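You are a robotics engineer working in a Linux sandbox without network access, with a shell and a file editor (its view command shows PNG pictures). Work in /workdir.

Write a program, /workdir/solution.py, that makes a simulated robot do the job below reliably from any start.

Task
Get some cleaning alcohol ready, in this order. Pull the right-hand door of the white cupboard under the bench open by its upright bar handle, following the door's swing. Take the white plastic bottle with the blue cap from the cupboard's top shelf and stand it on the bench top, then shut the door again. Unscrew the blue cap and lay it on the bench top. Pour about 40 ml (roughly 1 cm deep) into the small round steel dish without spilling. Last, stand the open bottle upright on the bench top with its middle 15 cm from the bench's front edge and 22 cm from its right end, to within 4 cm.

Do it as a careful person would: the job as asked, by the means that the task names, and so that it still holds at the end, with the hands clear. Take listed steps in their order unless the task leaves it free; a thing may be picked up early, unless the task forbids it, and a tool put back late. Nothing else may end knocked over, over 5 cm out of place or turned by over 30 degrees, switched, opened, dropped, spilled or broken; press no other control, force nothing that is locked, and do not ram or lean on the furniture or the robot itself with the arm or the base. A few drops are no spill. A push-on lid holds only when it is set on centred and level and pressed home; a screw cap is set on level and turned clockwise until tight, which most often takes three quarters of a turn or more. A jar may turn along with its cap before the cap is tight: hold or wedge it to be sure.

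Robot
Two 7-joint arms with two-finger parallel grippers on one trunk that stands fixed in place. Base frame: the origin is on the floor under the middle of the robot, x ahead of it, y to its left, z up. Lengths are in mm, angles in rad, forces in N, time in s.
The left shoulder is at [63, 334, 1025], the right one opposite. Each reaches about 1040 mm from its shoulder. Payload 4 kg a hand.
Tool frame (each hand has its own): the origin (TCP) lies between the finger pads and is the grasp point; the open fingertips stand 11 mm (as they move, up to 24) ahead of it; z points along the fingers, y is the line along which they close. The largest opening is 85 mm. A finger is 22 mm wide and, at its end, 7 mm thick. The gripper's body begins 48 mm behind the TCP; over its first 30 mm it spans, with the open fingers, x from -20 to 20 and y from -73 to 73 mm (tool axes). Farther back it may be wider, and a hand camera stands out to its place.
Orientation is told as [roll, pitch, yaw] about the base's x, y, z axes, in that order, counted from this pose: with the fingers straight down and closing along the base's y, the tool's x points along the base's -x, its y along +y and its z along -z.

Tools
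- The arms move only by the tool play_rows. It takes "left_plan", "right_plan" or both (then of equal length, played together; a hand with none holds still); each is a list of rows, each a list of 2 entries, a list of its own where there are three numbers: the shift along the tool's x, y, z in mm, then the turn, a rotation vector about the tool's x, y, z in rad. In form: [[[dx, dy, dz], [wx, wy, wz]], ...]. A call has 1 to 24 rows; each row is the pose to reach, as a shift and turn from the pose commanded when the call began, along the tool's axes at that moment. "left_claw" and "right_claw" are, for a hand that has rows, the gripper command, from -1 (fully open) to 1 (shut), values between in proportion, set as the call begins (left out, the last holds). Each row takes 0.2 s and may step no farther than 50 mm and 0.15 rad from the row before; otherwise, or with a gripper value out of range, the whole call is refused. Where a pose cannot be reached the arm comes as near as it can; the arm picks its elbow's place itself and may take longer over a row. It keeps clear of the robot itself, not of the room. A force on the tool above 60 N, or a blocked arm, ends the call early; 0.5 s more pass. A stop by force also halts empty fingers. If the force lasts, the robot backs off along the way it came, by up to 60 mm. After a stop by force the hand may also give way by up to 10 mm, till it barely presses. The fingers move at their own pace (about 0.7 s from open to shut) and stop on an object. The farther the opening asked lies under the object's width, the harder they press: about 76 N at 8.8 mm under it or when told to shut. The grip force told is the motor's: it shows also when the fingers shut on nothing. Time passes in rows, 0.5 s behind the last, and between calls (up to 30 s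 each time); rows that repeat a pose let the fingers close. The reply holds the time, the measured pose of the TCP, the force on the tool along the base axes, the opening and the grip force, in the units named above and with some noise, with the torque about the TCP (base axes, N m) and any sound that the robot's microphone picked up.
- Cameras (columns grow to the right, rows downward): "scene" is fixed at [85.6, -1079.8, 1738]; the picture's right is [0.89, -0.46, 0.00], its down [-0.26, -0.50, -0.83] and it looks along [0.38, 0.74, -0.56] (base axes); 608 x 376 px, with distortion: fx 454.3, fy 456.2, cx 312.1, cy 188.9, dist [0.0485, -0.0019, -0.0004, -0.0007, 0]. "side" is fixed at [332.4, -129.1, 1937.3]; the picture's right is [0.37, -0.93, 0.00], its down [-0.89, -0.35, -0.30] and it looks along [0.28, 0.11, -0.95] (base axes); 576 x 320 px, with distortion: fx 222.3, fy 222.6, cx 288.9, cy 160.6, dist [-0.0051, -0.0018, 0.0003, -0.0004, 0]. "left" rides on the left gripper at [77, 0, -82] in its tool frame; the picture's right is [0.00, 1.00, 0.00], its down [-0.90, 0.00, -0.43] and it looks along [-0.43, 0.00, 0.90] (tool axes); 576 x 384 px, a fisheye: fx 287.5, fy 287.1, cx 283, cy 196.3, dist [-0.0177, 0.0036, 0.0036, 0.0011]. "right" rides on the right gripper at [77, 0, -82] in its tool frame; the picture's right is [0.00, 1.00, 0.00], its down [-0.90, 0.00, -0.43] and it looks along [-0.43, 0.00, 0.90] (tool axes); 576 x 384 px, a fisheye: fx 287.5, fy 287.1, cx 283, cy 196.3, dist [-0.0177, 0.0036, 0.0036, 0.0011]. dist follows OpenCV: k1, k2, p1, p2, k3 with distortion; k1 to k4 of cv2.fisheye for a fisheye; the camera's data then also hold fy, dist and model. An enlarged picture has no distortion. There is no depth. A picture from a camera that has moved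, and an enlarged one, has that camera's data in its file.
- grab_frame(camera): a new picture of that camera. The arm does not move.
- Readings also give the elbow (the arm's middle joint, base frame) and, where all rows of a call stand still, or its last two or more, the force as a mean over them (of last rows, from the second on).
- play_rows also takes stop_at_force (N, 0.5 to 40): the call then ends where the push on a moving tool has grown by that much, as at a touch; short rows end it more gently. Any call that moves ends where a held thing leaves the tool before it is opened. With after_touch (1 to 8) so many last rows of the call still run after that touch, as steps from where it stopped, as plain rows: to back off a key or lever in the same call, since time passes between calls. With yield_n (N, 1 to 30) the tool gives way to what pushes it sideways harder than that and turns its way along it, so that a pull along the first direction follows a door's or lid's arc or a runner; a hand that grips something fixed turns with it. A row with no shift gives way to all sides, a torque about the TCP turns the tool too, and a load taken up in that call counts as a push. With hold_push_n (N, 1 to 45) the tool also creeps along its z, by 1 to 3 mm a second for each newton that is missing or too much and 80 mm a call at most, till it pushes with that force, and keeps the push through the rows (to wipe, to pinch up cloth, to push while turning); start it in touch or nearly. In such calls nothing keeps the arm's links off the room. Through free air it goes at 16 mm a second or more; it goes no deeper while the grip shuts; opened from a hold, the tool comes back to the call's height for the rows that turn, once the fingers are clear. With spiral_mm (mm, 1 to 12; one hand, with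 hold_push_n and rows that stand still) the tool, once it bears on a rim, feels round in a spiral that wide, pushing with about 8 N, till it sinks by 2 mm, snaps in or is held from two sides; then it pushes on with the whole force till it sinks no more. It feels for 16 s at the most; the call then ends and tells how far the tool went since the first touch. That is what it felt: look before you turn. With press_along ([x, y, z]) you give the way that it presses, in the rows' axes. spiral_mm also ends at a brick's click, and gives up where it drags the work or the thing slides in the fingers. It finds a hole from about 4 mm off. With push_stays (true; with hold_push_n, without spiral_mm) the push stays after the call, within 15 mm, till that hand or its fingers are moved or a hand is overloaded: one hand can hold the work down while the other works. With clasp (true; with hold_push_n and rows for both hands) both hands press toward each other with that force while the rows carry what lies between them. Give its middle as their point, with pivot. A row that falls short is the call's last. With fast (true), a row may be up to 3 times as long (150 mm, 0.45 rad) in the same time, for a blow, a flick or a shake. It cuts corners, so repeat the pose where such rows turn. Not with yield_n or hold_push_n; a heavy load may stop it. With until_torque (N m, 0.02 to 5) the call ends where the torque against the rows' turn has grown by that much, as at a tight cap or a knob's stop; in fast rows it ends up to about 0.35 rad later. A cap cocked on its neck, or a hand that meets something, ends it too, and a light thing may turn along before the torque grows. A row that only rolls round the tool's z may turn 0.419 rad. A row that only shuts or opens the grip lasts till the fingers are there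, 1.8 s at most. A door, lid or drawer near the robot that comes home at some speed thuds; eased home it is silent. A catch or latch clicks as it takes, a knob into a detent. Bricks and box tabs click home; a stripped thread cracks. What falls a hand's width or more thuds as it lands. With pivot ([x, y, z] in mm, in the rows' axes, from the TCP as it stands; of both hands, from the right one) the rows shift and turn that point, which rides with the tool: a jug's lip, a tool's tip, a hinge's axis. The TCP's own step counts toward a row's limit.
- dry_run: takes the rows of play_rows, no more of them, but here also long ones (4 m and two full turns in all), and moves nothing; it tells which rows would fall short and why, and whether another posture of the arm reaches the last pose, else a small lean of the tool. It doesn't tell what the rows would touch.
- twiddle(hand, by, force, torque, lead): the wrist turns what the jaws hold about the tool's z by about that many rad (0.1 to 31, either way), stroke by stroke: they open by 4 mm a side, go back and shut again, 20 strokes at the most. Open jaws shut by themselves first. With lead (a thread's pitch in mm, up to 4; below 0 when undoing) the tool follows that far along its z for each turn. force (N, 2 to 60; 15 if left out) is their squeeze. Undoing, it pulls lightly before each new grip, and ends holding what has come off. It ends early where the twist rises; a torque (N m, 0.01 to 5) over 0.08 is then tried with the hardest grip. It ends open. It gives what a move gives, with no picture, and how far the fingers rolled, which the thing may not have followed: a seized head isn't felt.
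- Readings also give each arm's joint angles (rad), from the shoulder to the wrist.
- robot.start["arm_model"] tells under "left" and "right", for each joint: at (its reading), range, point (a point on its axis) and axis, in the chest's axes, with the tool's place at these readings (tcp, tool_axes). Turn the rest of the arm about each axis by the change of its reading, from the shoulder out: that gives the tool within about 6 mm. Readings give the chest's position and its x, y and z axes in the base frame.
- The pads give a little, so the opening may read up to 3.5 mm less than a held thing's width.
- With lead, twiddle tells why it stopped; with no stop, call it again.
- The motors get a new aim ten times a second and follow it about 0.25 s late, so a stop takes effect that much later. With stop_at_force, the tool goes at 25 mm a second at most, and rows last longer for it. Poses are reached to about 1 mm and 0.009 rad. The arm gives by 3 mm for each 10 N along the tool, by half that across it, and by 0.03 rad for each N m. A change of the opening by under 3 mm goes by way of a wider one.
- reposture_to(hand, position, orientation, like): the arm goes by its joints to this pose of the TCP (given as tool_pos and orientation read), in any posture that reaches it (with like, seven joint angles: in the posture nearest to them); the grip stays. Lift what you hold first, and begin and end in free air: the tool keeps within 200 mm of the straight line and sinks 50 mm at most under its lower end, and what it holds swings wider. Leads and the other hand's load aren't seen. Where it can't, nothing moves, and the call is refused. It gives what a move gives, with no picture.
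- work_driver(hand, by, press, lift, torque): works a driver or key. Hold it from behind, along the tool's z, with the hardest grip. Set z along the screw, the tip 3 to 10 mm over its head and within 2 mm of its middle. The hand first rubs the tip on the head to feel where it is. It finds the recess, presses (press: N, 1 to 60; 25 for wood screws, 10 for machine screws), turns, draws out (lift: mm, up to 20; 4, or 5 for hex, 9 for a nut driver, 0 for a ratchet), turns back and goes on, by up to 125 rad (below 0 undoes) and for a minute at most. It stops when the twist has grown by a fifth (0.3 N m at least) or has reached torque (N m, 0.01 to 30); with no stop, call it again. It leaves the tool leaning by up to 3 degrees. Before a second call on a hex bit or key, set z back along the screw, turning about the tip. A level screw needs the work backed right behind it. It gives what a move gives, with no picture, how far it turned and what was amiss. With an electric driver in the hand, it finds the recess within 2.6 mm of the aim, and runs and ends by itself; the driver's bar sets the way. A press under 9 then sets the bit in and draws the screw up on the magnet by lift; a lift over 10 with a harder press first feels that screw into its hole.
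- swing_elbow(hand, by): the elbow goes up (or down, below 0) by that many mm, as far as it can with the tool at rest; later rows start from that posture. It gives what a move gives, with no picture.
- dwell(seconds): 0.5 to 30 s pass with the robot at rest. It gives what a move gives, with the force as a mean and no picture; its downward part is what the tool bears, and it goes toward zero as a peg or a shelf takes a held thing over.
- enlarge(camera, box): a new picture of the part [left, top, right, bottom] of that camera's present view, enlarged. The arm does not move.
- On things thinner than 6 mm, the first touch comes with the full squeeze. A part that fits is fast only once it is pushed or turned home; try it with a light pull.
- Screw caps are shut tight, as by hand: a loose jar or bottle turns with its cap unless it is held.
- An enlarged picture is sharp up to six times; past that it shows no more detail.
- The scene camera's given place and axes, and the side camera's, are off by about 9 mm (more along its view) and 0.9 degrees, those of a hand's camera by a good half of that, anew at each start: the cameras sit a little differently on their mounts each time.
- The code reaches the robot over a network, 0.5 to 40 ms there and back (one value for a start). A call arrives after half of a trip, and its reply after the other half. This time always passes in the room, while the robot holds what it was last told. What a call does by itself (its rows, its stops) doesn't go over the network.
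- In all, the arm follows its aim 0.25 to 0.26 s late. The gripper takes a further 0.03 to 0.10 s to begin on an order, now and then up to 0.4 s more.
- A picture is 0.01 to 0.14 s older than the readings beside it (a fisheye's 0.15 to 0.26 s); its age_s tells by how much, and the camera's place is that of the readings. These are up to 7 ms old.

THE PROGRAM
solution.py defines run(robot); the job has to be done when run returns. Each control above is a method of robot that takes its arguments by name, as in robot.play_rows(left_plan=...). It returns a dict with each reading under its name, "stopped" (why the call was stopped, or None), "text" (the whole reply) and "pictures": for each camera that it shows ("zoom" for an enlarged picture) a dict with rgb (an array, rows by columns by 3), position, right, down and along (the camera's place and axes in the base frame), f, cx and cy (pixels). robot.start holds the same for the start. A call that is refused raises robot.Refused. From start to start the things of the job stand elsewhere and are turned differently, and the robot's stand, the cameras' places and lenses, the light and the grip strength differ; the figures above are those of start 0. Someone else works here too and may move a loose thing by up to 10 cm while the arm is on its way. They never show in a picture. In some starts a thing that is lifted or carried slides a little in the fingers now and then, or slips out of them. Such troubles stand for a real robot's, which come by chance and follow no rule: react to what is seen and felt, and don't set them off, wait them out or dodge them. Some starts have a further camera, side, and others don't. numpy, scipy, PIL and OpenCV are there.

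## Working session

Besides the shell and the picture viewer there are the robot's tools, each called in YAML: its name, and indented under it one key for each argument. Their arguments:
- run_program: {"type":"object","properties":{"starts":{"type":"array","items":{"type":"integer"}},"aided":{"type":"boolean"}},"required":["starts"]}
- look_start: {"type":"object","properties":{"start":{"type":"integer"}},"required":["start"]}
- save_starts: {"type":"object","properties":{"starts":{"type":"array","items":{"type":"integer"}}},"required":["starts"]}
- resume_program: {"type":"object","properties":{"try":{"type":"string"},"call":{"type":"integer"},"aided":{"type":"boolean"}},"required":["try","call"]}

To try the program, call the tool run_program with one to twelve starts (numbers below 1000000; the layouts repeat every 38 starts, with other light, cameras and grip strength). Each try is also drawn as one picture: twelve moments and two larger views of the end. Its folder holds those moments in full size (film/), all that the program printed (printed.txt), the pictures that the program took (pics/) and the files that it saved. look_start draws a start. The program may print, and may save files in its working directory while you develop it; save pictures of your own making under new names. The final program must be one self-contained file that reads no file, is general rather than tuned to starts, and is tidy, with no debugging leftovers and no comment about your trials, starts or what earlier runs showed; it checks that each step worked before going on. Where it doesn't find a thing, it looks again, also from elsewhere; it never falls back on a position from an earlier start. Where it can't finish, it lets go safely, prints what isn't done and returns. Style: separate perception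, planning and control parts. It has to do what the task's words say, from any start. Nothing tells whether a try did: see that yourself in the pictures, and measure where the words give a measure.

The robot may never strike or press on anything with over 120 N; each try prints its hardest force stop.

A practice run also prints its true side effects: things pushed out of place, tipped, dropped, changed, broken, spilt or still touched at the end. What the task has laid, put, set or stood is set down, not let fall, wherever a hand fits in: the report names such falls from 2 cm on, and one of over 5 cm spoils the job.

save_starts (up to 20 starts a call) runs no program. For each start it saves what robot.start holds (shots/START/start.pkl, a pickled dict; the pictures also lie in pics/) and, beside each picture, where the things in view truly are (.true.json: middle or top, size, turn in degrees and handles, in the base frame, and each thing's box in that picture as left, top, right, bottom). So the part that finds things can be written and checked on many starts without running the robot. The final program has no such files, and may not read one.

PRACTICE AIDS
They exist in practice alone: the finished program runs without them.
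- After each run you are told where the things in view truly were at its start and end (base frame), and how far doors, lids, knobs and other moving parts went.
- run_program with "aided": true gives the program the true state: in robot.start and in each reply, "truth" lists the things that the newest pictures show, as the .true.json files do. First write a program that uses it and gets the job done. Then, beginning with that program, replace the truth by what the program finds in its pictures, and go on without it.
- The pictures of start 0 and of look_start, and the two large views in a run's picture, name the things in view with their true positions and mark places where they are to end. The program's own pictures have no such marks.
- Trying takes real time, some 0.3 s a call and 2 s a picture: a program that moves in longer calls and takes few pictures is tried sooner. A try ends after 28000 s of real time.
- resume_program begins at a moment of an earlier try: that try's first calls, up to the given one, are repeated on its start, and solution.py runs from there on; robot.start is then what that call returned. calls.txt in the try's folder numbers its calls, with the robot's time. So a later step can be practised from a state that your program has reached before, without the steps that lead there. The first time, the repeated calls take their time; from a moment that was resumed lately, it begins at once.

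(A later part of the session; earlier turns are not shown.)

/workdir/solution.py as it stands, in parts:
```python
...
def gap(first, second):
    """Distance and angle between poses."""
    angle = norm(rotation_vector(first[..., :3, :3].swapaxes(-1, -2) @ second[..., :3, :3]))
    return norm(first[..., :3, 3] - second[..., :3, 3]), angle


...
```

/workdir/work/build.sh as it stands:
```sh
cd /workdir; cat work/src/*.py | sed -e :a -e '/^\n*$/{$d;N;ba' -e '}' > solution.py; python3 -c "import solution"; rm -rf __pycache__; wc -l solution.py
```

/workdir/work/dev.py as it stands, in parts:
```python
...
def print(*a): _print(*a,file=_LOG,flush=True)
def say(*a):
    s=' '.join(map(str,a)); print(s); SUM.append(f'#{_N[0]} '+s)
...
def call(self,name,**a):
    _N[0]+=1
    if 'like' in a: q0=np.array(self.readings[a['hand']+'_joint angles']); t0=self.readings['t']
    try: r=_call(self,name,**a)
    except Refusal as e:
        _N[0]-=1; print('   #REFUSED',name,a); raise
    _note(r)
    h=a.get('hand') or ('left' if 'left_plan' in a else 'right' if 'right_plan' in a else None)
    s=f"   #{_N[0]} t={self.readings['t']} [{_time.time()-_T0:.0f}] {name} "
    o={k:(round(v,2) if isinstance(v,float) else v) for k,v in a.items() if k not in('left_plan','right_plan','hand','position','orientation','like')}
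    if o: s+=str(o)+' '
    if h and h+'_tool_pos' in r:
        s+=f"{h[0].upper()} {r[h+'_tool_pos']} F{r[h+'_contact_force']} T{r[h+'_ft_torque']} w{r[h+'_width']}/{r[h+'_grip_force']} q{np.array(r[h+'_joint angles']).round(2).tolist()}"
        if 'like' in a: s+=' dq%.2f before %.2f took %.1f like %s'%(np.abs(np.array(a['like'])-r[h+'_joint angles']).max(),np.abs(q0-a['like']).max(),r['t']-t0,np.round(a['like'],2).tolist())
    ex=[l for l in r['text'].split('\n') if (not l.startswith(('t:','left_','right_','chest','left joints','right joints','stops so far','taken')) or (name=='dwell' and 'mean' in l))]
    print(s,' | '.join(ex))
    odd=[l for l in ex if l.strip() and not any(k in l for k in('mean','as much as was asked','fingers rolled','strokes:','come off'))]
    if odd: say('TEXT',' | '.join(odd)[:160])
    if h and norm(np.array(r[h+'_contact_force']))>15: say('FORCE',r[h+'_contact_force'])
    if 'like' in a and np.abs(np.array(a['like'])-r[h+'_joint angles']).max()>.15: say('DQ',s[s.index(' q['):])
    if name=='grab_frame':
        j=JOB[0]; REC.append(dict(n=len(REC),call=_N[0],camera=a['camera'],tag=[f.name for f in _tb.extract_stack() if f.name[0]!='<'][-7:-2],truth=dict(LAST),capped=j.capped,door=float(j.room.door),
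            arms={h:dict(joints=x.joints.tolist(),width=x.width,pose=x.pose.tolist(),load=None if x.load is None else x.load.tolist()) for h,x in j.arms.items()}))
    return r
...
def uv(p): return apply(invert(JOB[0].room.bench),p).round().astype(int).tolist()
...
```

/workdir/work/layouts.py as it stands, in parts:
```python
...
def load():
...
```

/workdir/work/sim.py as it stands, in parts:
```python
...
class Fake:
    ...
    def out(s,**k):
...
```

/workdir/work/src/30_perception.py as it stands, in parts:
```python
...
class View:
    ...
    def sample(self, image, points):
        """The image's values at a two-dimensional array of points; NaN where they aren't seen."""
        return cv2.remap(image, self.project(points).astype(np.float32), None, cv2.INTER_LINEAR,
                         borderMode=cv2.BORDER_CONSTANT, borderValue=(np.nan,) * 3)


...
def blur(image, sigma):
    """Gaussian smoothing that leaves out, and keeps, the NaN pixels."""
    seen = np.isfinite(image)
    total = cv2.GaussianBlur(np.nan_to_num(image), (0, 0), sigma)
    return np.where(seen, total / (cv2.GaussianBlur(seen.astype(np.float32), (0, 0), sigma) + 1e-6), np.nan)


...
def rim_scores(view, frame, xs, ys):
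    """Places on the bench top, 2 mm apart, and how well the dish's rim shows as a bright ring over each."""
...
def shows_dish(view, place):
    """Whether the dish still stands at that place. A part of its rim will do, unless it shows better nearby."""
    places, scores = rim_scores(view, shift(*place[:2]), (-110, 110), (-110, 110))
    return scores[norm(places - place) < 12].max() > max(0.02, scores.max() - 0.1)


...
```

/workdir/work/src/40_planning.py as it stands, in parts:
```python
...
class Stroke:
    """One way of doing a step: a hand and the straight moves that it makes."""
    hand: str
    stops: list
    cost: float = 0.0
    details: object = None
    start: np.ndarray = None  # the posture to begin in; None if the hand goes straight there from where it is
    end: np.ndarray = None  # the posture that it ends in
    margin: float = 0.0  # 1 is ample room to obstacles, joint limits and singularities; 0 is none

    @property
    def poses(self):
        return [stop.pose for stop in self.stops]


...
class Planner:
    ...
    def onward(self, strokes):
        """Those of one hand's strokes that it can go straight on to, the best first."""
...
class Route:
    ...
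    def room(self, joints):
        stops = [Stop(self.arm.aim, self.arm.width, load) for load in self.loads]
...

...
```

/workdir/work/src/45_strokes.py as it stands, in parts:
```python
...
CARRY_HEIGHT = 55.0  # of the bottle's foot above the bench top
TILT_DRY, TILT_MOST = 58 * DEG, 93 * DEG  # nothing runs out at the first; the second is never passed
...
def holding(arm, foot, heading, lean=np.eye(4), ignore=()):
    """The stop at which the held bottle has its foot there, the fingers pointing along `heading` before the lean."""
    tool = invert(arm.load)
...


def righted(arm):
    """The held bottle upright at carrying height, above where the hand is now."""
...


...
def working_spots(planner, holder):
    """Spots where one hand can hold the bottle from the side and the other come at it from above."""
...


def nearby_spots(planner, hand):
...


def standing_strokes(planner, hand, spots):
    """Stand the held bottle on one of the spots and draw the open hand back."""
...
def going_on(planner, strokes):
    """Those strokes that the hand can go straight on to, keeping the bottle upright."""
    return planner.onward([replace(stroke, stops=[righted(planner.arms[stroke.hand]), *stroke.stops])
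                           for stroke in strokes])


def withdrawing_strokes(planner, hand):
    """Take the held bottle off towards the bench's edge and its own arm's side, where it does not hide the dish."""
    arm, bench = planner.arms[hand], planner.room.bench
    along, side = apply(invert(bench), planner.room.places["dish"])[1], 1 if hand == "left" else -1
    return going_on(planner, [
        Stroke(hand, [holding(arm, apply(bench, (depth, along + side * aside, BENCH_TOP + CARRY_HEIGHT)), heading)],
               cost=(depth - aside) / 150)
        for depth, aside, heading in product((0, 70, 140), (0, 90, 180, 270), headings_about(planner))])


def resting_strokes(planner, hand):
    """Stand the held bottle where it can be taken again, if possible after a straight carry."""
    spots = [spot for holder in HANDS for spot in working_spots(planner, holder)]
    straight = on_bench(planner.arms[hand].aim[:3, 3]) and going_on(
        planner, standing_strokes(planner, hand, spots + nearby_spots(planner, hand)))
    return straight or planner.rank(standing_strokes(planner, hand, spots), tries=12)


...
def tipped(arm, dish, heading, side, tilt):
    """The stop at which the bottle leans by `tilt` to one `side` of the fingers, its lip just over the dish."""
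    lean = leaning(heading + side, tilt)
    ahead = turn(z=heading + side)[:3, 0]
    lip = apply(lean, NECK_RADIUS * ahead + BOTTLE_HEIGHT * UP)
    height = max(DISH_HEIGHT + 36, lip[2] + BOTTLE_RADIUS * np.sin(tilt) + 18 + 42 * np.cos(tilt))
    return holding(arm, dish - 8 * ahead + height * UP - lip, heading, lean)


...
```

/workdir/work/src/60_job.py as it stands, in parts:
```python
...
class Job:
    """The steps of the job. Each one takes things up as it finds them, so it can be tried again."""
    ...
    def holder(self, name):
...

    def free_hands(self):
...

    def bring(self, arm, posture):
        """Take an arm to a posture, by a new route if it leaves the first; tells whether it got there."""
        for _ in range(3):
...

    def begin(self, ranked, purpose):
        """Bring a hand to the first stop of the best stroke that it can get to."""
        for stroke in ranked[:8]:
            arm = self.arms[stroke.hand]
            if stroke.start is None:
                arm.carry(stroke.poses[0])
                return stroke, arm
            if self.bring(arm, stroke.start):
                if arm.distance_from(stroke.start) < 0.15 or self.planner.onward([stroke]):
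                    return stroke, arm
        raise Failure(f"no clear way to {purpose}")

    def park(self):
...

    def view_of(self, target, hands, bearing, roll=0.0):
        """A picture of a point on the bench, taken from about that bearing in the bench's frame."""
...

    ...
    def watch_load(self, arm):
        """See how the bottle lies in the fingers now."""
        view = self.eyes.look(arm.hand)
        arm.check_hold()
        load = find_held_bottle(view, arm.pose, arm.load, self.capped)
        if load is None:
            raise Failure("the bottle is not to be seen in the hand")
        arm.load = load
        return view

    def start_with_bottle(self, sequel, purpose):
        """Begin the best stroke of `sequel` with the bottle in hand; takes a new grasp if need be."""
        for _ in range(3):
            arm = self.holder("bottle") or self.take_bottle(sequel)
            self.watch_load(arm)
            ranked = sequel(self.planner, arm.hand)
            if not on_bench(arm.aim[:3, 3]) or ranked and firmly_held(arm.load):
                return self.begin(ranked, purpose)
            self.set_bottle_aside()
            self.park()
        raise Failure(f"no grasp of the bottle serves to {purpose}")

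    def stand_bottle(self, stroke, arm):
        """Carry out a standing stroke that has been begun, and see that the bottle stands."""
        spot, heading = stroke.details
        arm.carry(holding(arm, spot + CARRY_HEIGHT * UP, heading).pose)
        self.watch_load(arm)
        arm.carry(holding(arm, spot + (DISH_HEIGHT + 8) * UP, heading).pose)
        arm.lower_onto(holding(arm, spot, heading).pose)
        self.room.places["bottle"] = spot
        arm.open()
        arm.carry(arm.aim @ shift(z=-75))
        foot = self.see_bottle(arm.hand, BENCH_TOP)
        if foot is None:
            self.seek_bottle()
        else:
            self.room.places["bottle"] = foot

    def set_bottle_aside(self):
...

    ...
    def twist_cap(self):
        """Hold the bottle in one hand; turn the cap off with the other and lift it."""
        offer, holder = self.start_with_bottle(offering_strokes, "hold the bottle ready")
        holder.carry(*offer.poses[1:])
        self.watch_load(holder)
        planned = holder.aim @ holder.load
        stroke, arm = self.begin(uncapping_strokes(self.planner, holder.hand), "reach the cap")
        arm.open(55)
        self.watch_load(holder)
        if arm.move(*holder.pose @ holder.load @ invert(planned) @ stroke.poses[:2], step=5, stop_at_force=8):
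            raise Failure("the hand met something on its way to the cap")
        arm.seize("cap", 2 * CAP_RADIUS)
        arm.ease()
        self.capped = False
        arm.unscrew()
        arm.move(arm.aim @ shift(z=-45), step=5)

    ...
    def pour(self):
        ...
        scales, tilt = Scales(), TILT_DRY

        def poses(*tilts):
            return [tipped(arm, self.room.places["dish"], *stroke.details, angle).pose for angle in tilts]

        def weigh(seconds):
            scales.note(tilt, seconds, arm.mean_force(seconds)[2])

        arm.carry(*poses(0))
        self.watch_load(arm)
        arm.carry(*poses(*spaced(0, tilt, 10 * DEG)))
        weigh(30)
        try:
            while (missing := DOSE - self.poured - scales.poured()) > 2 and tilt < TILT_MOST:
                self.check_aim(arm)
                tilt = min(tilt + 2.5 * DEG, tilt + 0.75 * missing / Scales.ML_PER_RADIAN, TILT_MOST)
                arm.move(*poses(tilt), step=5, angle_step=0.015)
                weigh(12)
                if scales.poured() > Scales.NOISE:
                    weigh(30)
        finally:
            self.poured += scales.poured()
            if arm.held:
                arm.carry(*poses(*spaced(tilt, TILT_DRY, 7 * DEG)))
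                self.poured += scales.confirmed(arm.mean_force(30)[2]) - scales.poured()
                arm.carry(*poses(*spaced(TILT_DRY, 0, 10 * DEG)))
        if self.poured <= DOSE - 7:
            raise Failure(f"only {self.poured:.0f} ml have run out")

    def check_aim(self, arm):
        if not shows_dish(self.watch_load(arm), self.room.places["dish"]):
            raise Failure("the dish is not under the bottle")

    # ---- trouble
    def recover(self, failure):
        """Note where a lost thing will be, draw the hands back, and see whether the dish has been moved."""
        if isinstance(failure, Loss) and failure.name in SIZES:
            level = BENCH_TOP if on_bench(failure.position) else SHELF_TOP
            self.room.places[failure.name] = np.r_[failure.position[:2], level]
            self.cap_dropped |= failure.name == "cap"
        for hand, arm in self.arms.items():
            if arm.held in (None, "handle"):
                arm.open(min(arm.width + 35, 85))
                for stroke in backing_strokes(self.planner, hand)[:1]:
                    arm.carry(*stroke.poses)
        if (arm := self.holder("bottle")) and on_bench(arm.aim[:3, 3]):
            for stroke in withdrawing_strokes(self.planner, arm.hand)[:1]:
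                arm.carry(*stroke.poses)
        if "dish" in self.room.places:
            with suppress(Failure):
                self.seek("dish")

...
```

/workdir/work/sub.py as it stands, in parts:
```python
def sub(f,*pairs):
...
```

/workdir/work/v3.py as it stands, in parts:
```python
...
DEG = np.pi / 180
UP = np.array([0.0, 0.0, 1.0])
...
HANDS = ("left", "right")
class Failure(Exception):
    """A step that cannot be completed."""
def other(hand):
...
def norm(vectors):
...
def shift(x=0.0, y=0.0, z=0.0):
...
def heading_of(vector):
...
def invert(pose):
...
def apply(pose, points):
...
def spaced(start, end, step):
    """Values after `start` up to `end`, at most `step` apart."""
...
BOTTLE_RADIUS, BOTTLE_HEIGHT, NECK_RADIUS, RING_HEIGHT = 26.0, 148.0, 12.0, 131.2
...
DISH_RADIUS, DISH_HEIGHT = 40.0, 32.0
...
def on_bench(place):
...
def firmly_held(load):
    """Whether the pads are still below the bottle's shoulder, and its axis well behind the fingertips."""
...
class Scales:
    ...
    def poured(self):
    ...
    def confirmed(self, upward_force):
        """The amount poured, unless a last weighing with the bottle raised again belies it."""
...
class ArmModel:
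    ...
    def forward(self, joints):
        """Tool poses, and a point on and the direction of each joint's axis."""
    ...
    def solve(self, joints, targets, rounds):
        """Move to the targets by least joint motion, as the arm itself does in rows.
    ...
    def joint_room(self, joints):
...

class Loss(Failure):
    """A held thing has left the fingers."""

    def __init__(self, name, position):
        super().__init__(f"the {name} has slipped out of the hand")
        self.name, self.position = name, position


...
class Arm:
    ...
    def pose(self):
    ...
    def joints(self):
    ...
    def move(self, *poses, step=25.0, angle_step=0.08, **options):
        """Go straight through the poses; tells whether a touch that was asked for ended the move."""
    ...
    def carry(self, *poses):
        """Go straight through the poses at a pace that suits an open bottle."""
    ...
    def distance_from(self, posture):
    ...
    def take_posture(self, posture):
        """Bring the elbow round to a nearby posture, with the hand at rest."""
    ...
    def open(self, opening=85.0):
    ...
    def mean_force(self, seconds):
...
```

```bash
cd /workdir; python3 - <<'E'
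import pickle,numpy as np
np.set_printoptions(suppress=True,precision=3,linewidth=200)
D=pickle.load(open('/tmp/d1.pkl','rb'))+pickle.load(open('/tmp/d2.pkl','rb'))
P=np.array([d[4] for d in D]);N=np.array([d[5] for d in D])
old=lambda X:X[:,0]>np.maximum(.02,X[:,1]-.1)
print('old',(~old(P)).sum(),old(N).sum())
for t in (.25,.3,.35):
  for r in (.02,.03):
    f=lambda X:(X[:,0]>np.maximum(.1,X[:,1]-.1))|((X[:,1]<t)&~(X[:,4]>r))
    print(t,r,(~f(P)).sum(),f(N).sum())
print(P[np.argsort(-P[:,4])[:4]]); print(P[np.argsort(P[:,0])[:10]])
E
sed -n 75,90p work/src/30_perception.py; sed -n 1,60p work/src/20_workplace.py
```

```text
old 2 2
0.25 0.02 0 24
0.25 0.03 0 26
0.3 0.02 0 36
0.3 0.03 0 39
0.35 0.02 0 56
0.35 0.03 0 63
[[ 0.203  0.203  0.077  0.061  0.045  0.085]
 [ 0.38   0.38   1.    -0.018  0.017  0.012]
 [ 0.269  0.269  0.754  0.064  0.013  0.079]
 [ 0.255  0.255  0.75   0.063  0.013  0.077]]
[[-0.002  0.11   1.    -0.054  0.009 -0.027]
 [ 0.009  0.127  1.    -0.049  0.009 -0.022]
 [ 0.062  0.111  1.    -0.062  0.008 -0.032]
 [ 0.078  0.093  1.    -0.03   0.009  0.021]
 [ 0.081  0.144  0.784 -0.042  0.005 -0.02 ]
 [ 0.092  0.092  0.997 -0.025  0.007 -0.009]
 [ 0.098  0.105  1.    -0.015  0.007  0.003]
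 [ 0.113  0.113  1.    -0.031  0.008 -0.018]
 [ 0.12   0.163  0.712  0.067  0.002  0.086]
 [ 0.12   0.12   0.738 -0.03   0.003 -0.01 ]]
    """Gaussian smoothing that leaves out, and keeps, the NaN pixels."""
    seen = np.isfinite(image)
    total = cv2.GaussianBlur(np.nan_to_num(image), (0, 0), sigma)
    return np.where(seen, total / (cv2.GaussianBlur(seen.astype(np.float32), (0, 0), sigma) + 1e-6), np.nan)


def circles(image, radius, count):
    """For each pixel, the image's values at so many points of a circle round it; these lie along the first axis."""
    angles = np.arange(count) * 2 * np.pi / count
    offsets = np.round(radius * np.c_[np.cos(angles), np.sin(angles)]).astype(int)
    return np.array([np.roll(image, offset, (0, 1)) for offset in offsets])


def small_motion(values):
    """The pose given by three shifts in mm and three turns in hundredths of a radian."""
    return shift(*values[:3]) @ turn(*np.divide(values[3:6], 100))
# ======================================================================================
# The workplace. The bench frame lies on the floor under the bench top's front right
# corner: x runs to the back of the bench, y along its front edge to the left, z up.
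# A thing's place is the middle of its foot.
# ======================================================================================

BENCH_TOP, BENCH_UNDERSIDE, SHELF_TOP = 940.0, 908.0, 537.0
GOAL = (150.0, 220.0, BENCH_TOP)
HINGE = (60.0, 47.0, 0.0)
DOOR_WIDTH, DOOR_AJAR, DOOR_OPEN = 297.0, 35 * DEG, 95 * DEG
HANDLE, HANDLE_WIDTH = (-38.0, 252.0, 782.0), 12.0  # the middle of the bar, from the hinge
BOTTLE_RADIUS, BOTTLE_HEIGHT, NECK_RADIUS, RING_HEIGHT = 26.0, 148.0, 12.0, 131.2
CAP_RADIUS, CAP_HEIGHT, CAP_SEAT = 15.0, 16.0, 136.0
DISH_RADIUS, DISH_HEIGHT = 40.0, 32.0
SIZES = {"bottle": (BOTTLE_RADIUS, CAP_SEAT + CAP_HEIGHT), "cap": (CAP_RADIUS, CAP_HEIGHT),
         "dish": (DISH_RADIUS, DISH_HEIGHT)}


def on_bench(place):
    return place[2] > BENCH_UNDERSIDE


def grasp_height(load):
    """How far above its foot the bottle is held; a load is the pose of that foot in the tool frame."""
    return invert(load)[2, 3]


def firmly_held(load):
    """Whether the pads are still below the bottle's shoulder, and its axis well behind the fingertips."""
    return grasp_height(load) < 85 and apply(load, grasp_height(load) * UP)[2] < 13


@dataclass
class Box:
    """An obstacle: two opposite corners in some frame, widened sideways by `radius`."""
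    frame: np.ndarray
    low: tuple
    high: tuple
    radius: float = 0.0

    def distance(self, points):
        local = (points - self.frame[:3, 3]) @ self.frame[:3, :3]
        x, y, z = np.maximum(np.maximum(self.low - local, local - self.high), 0).T
        return np.sqrt(np.maximum(np.sqrt(x * x + y * y) - self.radius, 0) ** 2 + z * z).T


class Room:
    """What is known of the workplace just now."""

    def __init__(self):
        self.bench = None
        self.door = 0.0
        self.places = {}  # of the loose things that stand somewhere
        self.bare = None  # points of the bench top with nothing on or near them

    def door_frame(self, angle):
        return self.bench @ shift(*HINGE) @ turn(z=angle)

    def door_angle(self, handle):
        x, y, _ = apply(invert(self.door_frame(0)), handle)
```

```bash
cd /workdir; python3 - <<'E'
exec(open('/workdir/work/sub.py').read())
sub('30_perception.py',('''    """Whether the dish still stands at that place. A part of its rim will do, unless it shows better nearby."""
    places, scores = rim_scores(view, shift(*place[:2]), (-110, 110), (-110, 110))
    return scores[norm(places - place) < 12].max() > max(0.02, scores.max() - 0.1)
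''','''    """Whether the dish still stands at that place: by a part of its rim or, if no rim shows, by its smooth inside."""
    places, scores = rim_scores(view, shift(*place[:2]), (-110, 110), (-110, 110))
    if scores[norm(places - place) < 12].max() > max(0.02, scores.max() - 0.1):
        return True
    inside = places[None, norm(places - place) < DISH_RADIUS - 10] + DISH_HEIGHT * UP
    grain = view.sample(np.abs(blur(view.grey, 1) - blur(view.grey, 3)), inside)
    return scores.max() < 0.25 and np.mean(grain < 0.02) > 0.5
'''))
sub('40_planning.py',('''    end: np.ndarray = None  # the posture that it ends in
''','''    lead_in: tuple = ()  # poses that it passes if it goes straight there
    end: np.ndarray = None  # the posture that it ends in
'''))
sub('45_strokes.py',('''    """Those strokes that the hand can go straight on to, keeping the bottle upright."""
    return planner.onward([replace(stroke, stops=[righted(planner.arms[stroke.hand]), *stroke.stops])
                           for stroke in strokes])
''','''    """Those strokes that the hand can go straight on to, keeping the bottle upright.

    A bottle that slides in the fingers could strike the dish, so a way round that is preferred to one over it.
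    """
    bench, dish, ways = planner.room.bench, planner.room.places["dish"], []
    beside = dish + bench[:3, 0] * (95 if apply(invert(bench), dish)[0] < 140 else -95) + CARRY_HEIGHT * UP
    for stroke in strokes:
        arm = planner.arms[stroke.hand]
        first, last = righted(arm), stroke.poses[0]
        halfways = [(first, 0.0)]
        if norm(spaced(first.pose[:2, 3], last[:2, 3], 10) - dish[:2]).min() < DISH_RADIUS + BOTTLE_RADIUS:
            halfways = [(first, 0.6), (holding(arm, beside, heading_of((first.pose + last)[:3, 2])), 0.1)]
        ways += [replace(stroke, stops=[first, stop, *stroke.stops], cost=stroke.cost + cost) for stop, cost in halfways]
    return [replace(way, lead_in=way.poses[:2], stops=way.stops[2:]) for way in planner.onward(ways)]
'''),('''    """Stand the held bottle where it can be taken again, if possible after a straight carry."""
    spots = [spot for holder in HANDS for spot in working_spots(planner, holder)]
    straight = on_bench(planner.arms[hand].aim[:3, 3]) and going_on(
        planner, standing_strokes(planner, hand, spots + nearby_spots(planner, hand)))
''','''    """Stand the held bottle where it can be taken again: after a straight carry, a short one if the hold is poor."""
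    arm, spots = planner.arms[hand], [spot for holder in HANDS for spot in working_spots(planner, holder)]
    choice = nearby_spots(planner, hand) + (spots if firmly_held(arm.load) else [])
    straight = on_bench(arm.aim[:3, 3]) and going_on(planner, standing_strokes(planner, hand, choice))
'''),('''    """The stop at which the bottle leans by `tilt` to one `side` of the fingers, its lip just over the dish."""
''','''    """The stop at which the bottle leans by `tilt` to one `side` of the fingers.

    Upright, it hangs beside the dish; its lip has come just over the dish before anything can run out.
    """
'''),('''    return holding(arm, dish - 8 * ahead + height * UP - lip, heading, lean)
''','''    short = np.interp(tilt, (0, TILT_DRY), (80, 8))
    return holding(arm, dish - short * ahead + height * UP - lip, heading, lean)
'''))
sub('60_job.py',('''                arm.carry(stroke.poses[0])
                return stroke, arm''','''                arm.carry(*stroke.lead_in, stroke.poses[0])
                return stroke, arm'''),
('''    def start_with_bottle(''','''    def check_grasp(self, arm):
        """See how the bottle lies in the fingers, and that they still have a good hold of it."""
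        view = self.watch_load(arm)
        if not firmly_held(arm.load):
            raise Failure("the bottle has slid too far in the fingers")
        return view

    def start_with_bottle('''),
('''        arm.carry(holding(arm, spot + CARRY_HEIGHT * UP, heading).pose)
''',''),
('''        holder.carry(*offer.poses[1:])
        self.watch_load(holder)
''','''        self.check_grasp(holder)
        ready = offer.stops[-1]
        holder.move(ready.pose @ ready.load @ invert(holder.load), step=5, angle_step=0.05, stop_at_force=5)
        self.check_grasp(holder)
'''),
('''        arm.carry(*poses(0))
        self.watch_load(arm)
        arm.carry(*poses(*spaced(0, tilt, 10 * DEG)))''','''        self.check_grasp(arm)
        arm.carry(*poses(0, *spaced(0, tilt, 10 * DEG)))'''),
('''                self.poured += scales.confirmed(arm.mean_force(30)[2]) - scales.poured()
''','''                self.poured += scales.confirmed(np.mean([arm.mean_force(30)[2] for _ in range(2)])) - scales.poured()
'''),
('''        if not shows_dish(self.watch_load(arm), self.room.places["dish"]):
            raise Failure("the dish is not under the bottle")
''','''        """See that the dish is under the bottle: from the hand that pours, or else from the other."""
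        dish = self.room.places["dish"]
        if not shows_dish(self.check_grasp(arm), dish):
            view = self.view_of(dish, self.free_hands(), 0)
            self.park()
            if not shows_dish(view, dish):
                raise Failure("the dish is not under the bottle")
'''),
('''            for stroke in withdrawing_strokes(self.planner, arm.hand)[:1]:
                arm.carry(*stroke.poses)
''','''            self.watch_load(arm)
            if firmly_held(arm.load):
                for stroke in withdrawing_strokes(self.planner, arm.hand)[:1]:
                    self.begin([stroke], "take the bottle aside")
            else:
                self.set_bottle_aside()
'''))
E
bash work/build.sh; python3 work/unused.py; grep -A14 "^def viewing_strokes" work/src/45_strokes.py; grep -A16 "^def find_held_bottle" work/src/35_bottle.py; bash work/simall.sh 2
```

```text
1817 solution.py
unused ['run', '_']
long [(1098, 121)]
def viewing_strokes(planner, hands, target, bearing, roll):
    """Views of a point on the bench, preferably steep, near, along `bearing` and clear of the other arm."""
    strokes, swerves = [], degrees(0, 30, -30, 60, -60)
    for hand, swerve, dip, distance in product(hands, swerves, degrees(65, 48, 32), (340, 450, 600)):
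        eye = pointing(target, bearing + swerve, dip, roll) @ shift(z=-distance)
        cost = 0.4 * abs(swerve) - 0.7 * dip + distance / 500
        cost += obstruction(planner.arms[other(hand)], eye[:3, 3], target) / 50
        strokes.append(Stroke(hand, [Stop(eye @ turn(y=15 * DEG) @ shift(-77, 0, 82))], cost))
    return strokes


def peering_strokes(planner):
    """Views of the top shelf from the cupboard's opening, preferably with the nearer arm."""
    bench = planner.room.bench
    return [Stroke(hand, [Stop(bench @ pointing(place, heading, dip)) for place in ((30, 210, 690), (30, 210, 620))],
def find_held_bottle(view, tool, load, capped):
    """The bottle's foot in the tool frame, where it may have slid and turned between the pads since `load`; or None."""
    ring, gripped = apply(load, [RING_HEIGHT * UP, grasp_height(load) * UP])

    def loads_of(values):
        slips = np.tile(np.eye(4), (len(values), 1, 1))
        slips[:, :3, :3] = Rotation.from_rotvec(values[:, 3:] * (0, DEG, 0)).as_matrix()
        slips[:, :3, 3] = ring + values[:, :3]
        return slips @ shift(*-ring) @ load

    def cost_of(values):
        off_axis = norm((invert(loads_of(values)) @ (*gripped, 1))[:, :2])
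        return 0.01 * np.log1p((off_axis / 6) ** 2)

    ranges = np.arange(-60, 40, 3.0), np.arange(-3, 4, 3.0), np.arange(-32, 41, 4.0), np.arange(-24, 25, 6.0)
    slip, score = BottleFit(view, capped).search(lambda values: tool @ loads_of(values), ranges, cost_of)
    slip[1] = 0  # the fingers keep the bottle midway between them, whatever the picture says
8 [264. 248.] reH:l0.9 reH:r0.6 taB:r0.9 leC=r1.0 seD:r1.0 reH:r0.9 reH:l0.4 taB:l0.6 hoR=l1.0 reC:r0.9 laD:r0.2 poP=l0.9 stP=l0.6 rep 71 sim 1064 cpu 21
27 [205. 234.] reH:l1.0 reH:r0.4 taB:r1.0 leC=r1.0 seD:r1.0 reH:r0.8 reH:l0.6 taB:r0.6 hoR=r1.0 reC:l1.0 laD=l1.0 poP=r0.9 stP=r0.6 rep 66 sim 1044 cpu 19
2 [185. 231.] reH:l0.9 reH:r0.4 taB:r1.0 leC=r1.0 seD:r1.0 reH:r0.6 reH:l0.9 taB:l0.6 hoR=l0.9 reC:r0.9 laD=r0.8 poP=l0.9 stP=l0.6 rep 73 sim 1069 cpu 18
12 [214. 221.] reH:l0.9 reH:r0.6 taB:r1.0 leC=r1.0 seD:r1.0 reH:r0.9 reH:r0.6 taB:l0.6 hoR=l0.8 reC:r0.8 laD=r0.9 poP=l0.9 stP=l0.6 rep 60 sim 1006 cpu 17
10 [234. 248.] reH:l1.0 reH:r0.5 taB:r0.9 leC=r1.0 seD:r1.0 reH:r0.9 reH:l0.9 taB:r0.6 hoR=r1.0 reC:l0.9 laD=l1.0 poP=r0.9 stP=r0.6 rep 52 sim 987 cpu 19
26 [227. 249.] reH:l0.9 reH:r0.6 taB:r1.0 leC=r1.0 seD:r1.0 reH:r0.9 reH:r0.6 taB:r0.6 hoR=r1.0 reC:l1.0 laD=l1.0 poP=r0.9 stP=r0.6 rep 71 sim 1079 cpu 19
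3 [242. 224.] reH:l1.0 reH:r0.6 taB:r1.0 leC=r1.0 seD:r1.0 reH:r0.9 reH:l0.6 taB:r0.6 hoR=r0.6 reC:l1.0 laD=l0.8 poP=r0.9 stP=r0.6 rep 53 sim 1015 cpu 17
5 [258. 216.] reH:l1.0 reH:r0.6 taB:r1.0 leC=r1.0 seD:r1.0 reH:r0.9 reH:l0.9 taB:r0.6 hoR=r1.0 reC:l1.0 laD=l1.0 poP=r0.9 stP=r0.6 rep 52 sim 990 cpu 18
0 [224. 246.] reH:l1.0 reH:r0.8 taB:r1.0 leC=r1.0 seD:r1.0 reH:r1.0 reH:r0.8 taB:l0.6 hoR=l1.0 reC:r1.0 laD=r1.0 poP=l0.9 stP=l0.6 rep 57 sim 997 cpu 18
7 [176. 235.] reH:l1.0 reH:r0.6 taB:r1.0 leC=r1.0 seD:r1.0 reH:r1.0 reH:l1.0 taB:l0.6 hoR=l1.0 reC:r1.0 laD=r0.2 poP=l0.9 stP=l0.6 rep 56 sim 994 cpu 18
37 [202. 206.] reH:r1.0 reH:r1.0 taB:l0.9 leC=l0.8 seD:l1.0 reH:r0.9 reH:l1.0 taB:r0.6 hoR=r1.0 reC:l1.0 laD=l0.8 poP=r0.9 stP=r0.6 rep 63 sim 1033 cpu 22
1 [269. 238.] reH:l1.0 reH:r0.9 !![stand the bottle on the bench: no clear way to take the bottle] taB:r1.0 leC=r1.0 seD:r1.0 reH:r1.0 reH:l1.0 taB:r0.6 hoR=r1.0 reC:l1.0 laD=l1.0 poP=r0.9 stP=r0.6 rep 57 sim 1077 cpu 22
6 [252. 227.] reH:r1.0 reH:r1.0 taB:l1.0 leC=l1.0 seD:l1.0 reH:r0.9 reH:l1.0 taB:r0.6 hoR=r1.0 reC:l1.0 laD=l0.8 seD=r0.9 taB:l0.9 poP=l0.9 stP=l0.6 rep 52 sim 1029 cpu 20
24 [210. 218.] reH:l1.0 reH:r0.4 taB:r1.0 leC=r1.0 seD:r1.0 reH:r0.9 reH:l0.9 taB:l0.6 hoR=l0.9 reC:r1.0 laD=r0.9 poP=l0.9 stP=l0.6 rep 64 sim 1007 cpu 16
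```

```bash
cd /workdir; python3 - <<'E'
exec(open('/workdir/work/sub.py').read())
s=open('work/src/45_strokes.py').read().replace('halfways','vias').replace('[first, stop, *stroke.stops], cost=stroke.cost + cost) for stop, cost','[first, via, *stroke.stops], cost=stroke.cost + cost) for via, cost')
open('work/src/45_strokes.py','w').write(s)
sub('50_control.py',('''class Loss(Failure):''','''class Unseen(Failure):
    """A held thing can't be made out in the picture."""


class Loss(Failure):'''))
sub('60_job.py',('raise Failure("the bottle is not to be seen in the hand")','raise Unseen("the bottle is not to be seen in the hand")'),
('''            self.watch_load(arm)
            if firmly_held(arm.load):
''','''            with suppress(Unseen):
                self.watch_load(arm)
            if firmly_held(arm.load):
'''))
E
bash work/build.sh; python3 work/unused.py; cp solution.py work/v3.py; cat >> solution.py <<'E'


def run(robot):
    import os
    np.set_printoptions(suppress=True, precision=2, linewidth=200)
    job=Job(robot); job.room.bench=None; log=open('log.txt','w'); rng=np.random.default_rng(int.from_bytes(os.urandom(4),'big'))
    job.park()
    sites=[('left',[-0.25,0.86,0.53,1.79,1.05,1.54,0.56],[0.08,1.28,0.48,2.14,1.58,1.39,0.87]),
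           ('right',[-0.13,1.11,-1.04,1.34,-0.71,1.88,-0.24],[0.33,1.55,-1.35,1.44,-0.93,1.87,-0.35]),
           ('right',[-2.08,-0.43,-0.85,0.87,-0.58,1.59,-1.7],[-2.02,-1.17,-1.28,0.74,-0.32,1.38,-1.32])]
    for n,(h,A,B) in enumerate(sites):
        arm=job.arms[h]; A,B=np.array(A),np.array(B); job.bring(arm,A); bad=0
        for i in range(60):
            q=A+(B-A)*(1-np.cos(i*.3))/2+rng.normal(0,.015,7)
            if arm.distance_from(q)>.6: job.bring(arm,q)
            P=arm.model.forward(q[None])[0]; arm.move(P[0],step=45,angle_step=.14)
            like=arm.model.solve((q+rng.normal(0,.12,7))[None],P,10)[0][0]
            if arm.model.joint_room(like[None])[0]<.05: like=q
            b=arm.distance_from(like); t=job.link.readings['t']; q0=arm.joints
            try: arm.take_posture(like)
            except Refusal: print(n,'refused',q0,like,file=log,flush=True); continue
            if arm.distance_from(like)>b+.1 or job.link.readings['t']-t>2.6*b+2: print(n,'jump',round(b,2),round(arm.distance_from(like),2),round(job.link.readings['t']-t,1),q0,arm.joints,file=log,flush=True)
            elif arm.distance_from(like)>.15: bad+=1
        print(n,'stuck',bad,file=log,flush=True)
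        job.park()
E
```

```text
1822 solution.py
unused ['run', '_']
long []
```

run_program:
  starts: [87,83,148,135]
  aided: true

```text
start 87: the program crashed; ended at 152 s after 135 calls; force stops 0; side effects: none; picture: runs/026_start87/film.png
truly, at the start (base frame, mm): right bench cupboard door middle [669.0, -125.0, 529.0], turned to 0.0 degrees (shut 0.0, open 108.0); repair bench top [870.0, 410.0, 940.0], turned -90.0 degrees; steel dish middle [830.0, 217.0, 956.0], turned -131.0 degrees
truly, at the end (base frame, mm): right bench cupboard door middle [669.0, -125.0, 529.0], turned to 0.0 degrees (shut 0.0, open 108.0); repair bench top [870.0, 410.0, 940.0], turned -90.0 degrees; steel dish middle [830.0, 217.0, 956.0], turned -131.0 degrees
truly, parts that move: right bench cupboard door turns from 0 (shut) to 108 (open) degrees: 0 at the start, 0 to 0 on the way, 0 at the end
Traceback (most recent call last):
  File "solution.py", line 1847, in run
    job.park()
    ~~~~~~~~^^
  File "solution.py", line 1451, in park
    self.begin(self.planner.rank(strokes), "draw the hand clear")[1].open()
    ~~~~~~~~~~^^^^^^^^^^^^^^^^^^^^^^^^^^^^^^^^^^^^^^^^^^^^^^^^^^^
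  File "solution.py", line 1445, in begin
    raise Failure(f"no clear way to {purpose}")
<run_path>.Failure: no clear way to draw the hand clear

start 83: the program crashed; ended at 159 s after 136 calls; force stops 0; side effects: none; picture: runs/026_start83/film.png
truly, at the start (base frame, mm): right bench cupboard door middle [719.0, -174.0, 529.0], turned to 0.0 degrees (shut 0.0, open 108.0); repair bench top [920.0, 360.0, 940.0], turned -90.0 degrees; steel dish middle [700.0, -50.0, 956.0], turned 59.0 degrees
truly, at the end (base frame, mm): right bench cupboard door middle [719.0, -174.0, 529.0], turned to 0.0 degrees (shut 0.0, open 108.0); repair bench top [920.0, 360.0, 940.0], turned -90.0 degrees; steel dish middle [700.0, -50.0, 956.0], turned 59.0 degrees
truly, parts that move: right bench cupboard door turns from 0 (shut) to 108 (open) degrees: 0 at the start, 0 to 0 on the way, 0 at the end
Traceback (most recent call last):
  File "solution.py", line 1847, in run
    job.park()
    ~~~~~~~~^^
  File "solution.py", line 1451, in park
    self.begin(self.planner.rank(strokes), "draw the hand clear")[1].open()
    ~~~~~~~~~~^^^^^^^^^^^^^^^^^^^^^^^^^^^^^^^^^^^^^^^^^^^^^^^^^^^
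  File "solution.py", line 1445, in begin
    raise Failure(f"no clear way to {purpose}")
<run_path>.Failure: no clear way to draw the hand clear

start 148: the program crashed; ended at 153 s after 136 calls; force stops 0; side effects: none; picture: runs/026_start148/film.png
truly, at the start (base frame, mm): right bench cupboard door middle [719.0, -175.0, 529.0], turned to 0.0 degrees (shut 0.0, open 108.0); repair bench top [920.0, 360.0, 940.0], turned -90.0 degrees; steel dish middle [691.0, 116.0, 956.0], turned -83.0 degrees
truly, at the end (base frame, mm): right bench cupboard door middle [719.0, -175.0, 529.0], turned to 0.0 degrees (shut 0.0, open 108.0); repair bench top [920.0, 360.0, 940.0], turned -90.0 degrees; steel dish middle [691.0, 116.0, 956.0], turned -83.0 degrees
truly, parts that move: right bench cupboard door turns from 0 (shut) to 108 (open) degrees: 0 at the start, 0 to 0 on the way, 0 at the end
Traceback (most recent call last):
  File "solution.py", line 1847, in run
    job.park()
    ~~~~~~~~^^
  File "solution.py", line 1451, in park
    self.begin(self.planner.rank(strokes), "draw the hand clear")[1].open()
    ~~~~~~~~~~^^^^^^^^^^^^^^^^^^^^^^^^^^^^^^^^^^^^^^^^^^^^^^^^^^^
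  File "solution.py", line 1445, in begin
    raise Failure(f"no clear way to {purpose}")
<run_path>.Failure: no clear way to draw the hand clear

start 135: the program crashed; ended at 152 s after 136 calls; force stops 0; side effects: none; picture: runs/026_start135/film.png
truly, at the start (base frame, mm): right bench cupboard door middle [669.0, -124.0, 529.0], turned to 0.0 degrees (shut 0.0, open 108.0); repair bench top [870.0, 410.0, 940.0], turned -90.0 degrees; steel dish middle [654.0, 200.0, 956.0], turned 111.0 degrees
truly, at the end (base frame, mm): right bench cupboard door middle [669.0, -124.0, 529.0], turned to 0.0 degrees (shut 0.0, open 108.0); repair bench top [870.0, 410.0, 940.0], turned -90.0 degrees; steel dish middle [654.0, 200.0, 956.0], turned 111.0 degrees
truly, parts that move: right bench cupboard door turns from 0 (shut) to 108 (open) degrees: 0 at the start, 0 to 0 on the way, 0 at the end
Traceback (most recent call last):
  File "solution.py", line 1847, in run
    job.park()
    ~~~~~~~~^^
  File "solution.py", line 1451, in park
    self.begin(self.planner.rank(strokes), "draw the hand clear")[1].open()
    ~~~~~~~~~~^^^^^^^^^^^^^^^^^^^^^^^^^^^^^^^^^^^^^^^^^^^^^^^^^^^
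  File "solution.py", line 1445, in begin
    raise Failure(f"no clear way to {purpose}")
<run_path>.Failure: no clear way to draw the hand clear
```

```bash
cd /workdir; cp work/v2.py solution.py; cat runs/026*/log.txt | sort | cut -c1-130 | head -60
```

```text
0 stuck 0
0 stuck 0
0 stuck 0
0 stuck 0
```

```bash
cd /workdir; cp work/v3.py solution.py; cat >> solution.py <<'E'


def run(robot):
    import os
    np.set_printoptions(suppress=True, precision=2, linewidth=200)
    job=Job(robot); job.room.bench=shift(600,-320); log=open('log.txt','w'); rng=np.random.default_rng(int.from_bytes(os.urandom(4),'big'))
    job.park()
    sites=[('right',[-0.13,1.11,-1.04,1.34,-0.71,1.88,-0.24],[0.33,1.55,-1.35,1.44,-0.93,1.87,-0.35]),
           ('right',[-2.08,-0.43,-0.85,0.87,-0.58,1.59,-1.7],[-2.02,-1.17,-1.28,0.74,-0.32,1.38,-1.32]),
           ('right',[-0.58,-0.43,-0.85,0.87,-0.58,1.59,-1.7],[-0.52,-1.0,-1.28,0.74,-0.32,1.38,-1.32])][:2]
    for n,(h,A,B) in enumerate(sites):
        arm=job.arms[h]; A,B=np.array(A),np.array(B); job.bring(arm,A); bad=0
        for i in range(120):
            q=A+(B-A)*(1-np.cos(i*.3))/2+rng.normal(0,.015,7)
            if arm.distance_from(q)>.6: job.bring(arm,q)
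            P=arm.model.forward(q[None])[0]; arm.move(P[0],step=45,angle_step=.14)
            like=arm.model.solve((q+rng.normal(0,.12,7))[None],P,10)[0][0]
            if arm.model.joint_room(like[None])[0]<.05: like=q
            b=arm.distance_from(like); t=job.link.readings['t']; q0=arm.joints
            try: arm.take_posture(like)
            except Refusal: print(n,'refused',q0,like,file=log,flush=True); continue
            if arm.distance_from(like)>b+.1 or job.link.readings['t']-t>2.6*b+2: print(n,'jump',round(b,2),round(arm.distance_from(like),2),round(job.link.readings['t']-t,1),q0[:3],like[:3],arm.joints[:3],file=log,flush=True)
            elif arm.distance_from(like)>.15: bad+=1
        print(n,'stuck',bad,file=log,flush=True)
        job.park()
E
```

```text
(no output)
```

run_program:
  starts: [87,135]
  aided: true

```text
start 87: the program ran to its end; ended at 531 s after 515 calls; force stops 0; side effects: none; picture: runs/027_start87/film.png
truly, at the start (base frame, mm): right bench cupboard door middle [669.0, -125.0, 529.0], turned to 0.0 degrees (shut 0.0, open 108.0); repair bench top [870.0, 410.0, 940.0], turned -90.0 degrees; steel dish middle [830.0, 217.0, 956.0], turned -131.0 degrees
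truly, at the end (base frame, mm): right bench cupboard door middle [669.0, -125.0, 529.0], turned to 0.0 degrees (shut 0.0, open 108.0); repair bench top [870.0, 410.0, 940.0], turned -90.0 degrees; steel dish middle [830.0, 217.0, 956.0], turned -131.0 degrees
truly, parts that move: right bench cupboard door turns from 0 (shut) to 108 (open) degrees: 0 at the start, 0 to 0 on the way, 0 at the end

start 135: the program ran to its end; ended at 533 s after 512 calls; force stops 0; side effects: none; picture: runs/027_start135/film.png
truly, at the start (base frame, mm): right bench cupboard door middle [669.0, -124.0, 529.0], turned to 0.0 degrees (shut 0.0, open 108.0); repair bench top [870.0, 410.0, 940.0], turned -90.0 degrees; steel dish middle [654.0, 200.0, 956.0], turned 111.0 degrees
truly, at the end (base frame, mm): right bench cupboard door middle [669.0, -124.0, 529.0], turned to 0.0 degrees (shut 0.0, open 108.0); repair bench top [870.0, 410.0, 940.0], turned -90.0 degrees; steel dish middle [654.0, 200.0, 956.0], turned 111.0 degrees
truly, parts that move: right bench cupboard door turns from 0 (shut) to 108 (open) degrees: 0 at the start, 0 to 0 on the way, 0 at the end
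```

```bash
cd /workdir; cp work/v2.py solution.py; cat runs/027*/log.txt | sort | cut -c1-130 | head -50
```

```text
0 stuck 0
0 stuck 0
1 stuck 0
1 stuck 2
```

```bash
cd /workdir; cat > work/inj.py <<'E'

ST=dict(mode=None,n=0,loose=False)
_sd=shows_dish
def shows_dish(v,p):
    r=_sd(v,p); ST['n']+=1
    if not r: say('NODISH')
    if ST['mode']=='blind' and ST['n'] in (2,11): say('INJECT blind'); return False
    if ST['mode']=='loose' and ST['n']==4: say('INJECT loose'); ST['loose']=True
    return r
_fm=firmly_held
def firmly_held(l): return _fm(l) and not ST['loose']
_sb=Job.stand_bottle
def sb(s,*a): _sb(s,*a); ST['loose']=False
Job.stand_bottle=sb
_b2=Job.begin
def b2(s,r,p):
    st,a=_b2(s,r,p)
    if len(st.lead_in) and gap(*st.lead_in)[0]>1: say('VIA',p,uv(st.lead_in[1][:3,3]))
    return st,a
Job.begin=b2
_run2=run
def run(robot):
    d=[x for x in robot.start['truth'] if x['name']=='steel dish'][0]['centre']
    ST['mode']={217:'blind',-102:'blind',-50:'loose',200:'loose'}.get(next((k for k in (217,-102,-50,200) if abs(k-d[1])<1.5),0))
    _run2(robot)
E
sed -i "s/>.15: say('DQ'/>max(.15,np.abs(q0-a['like']).max()+.1): say('DQ'/" work/dev.py; cat work/src/*.py work/dev.py work/inj.py > solution.py; python3 -c "import solution"
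```

```text
(no output)
```

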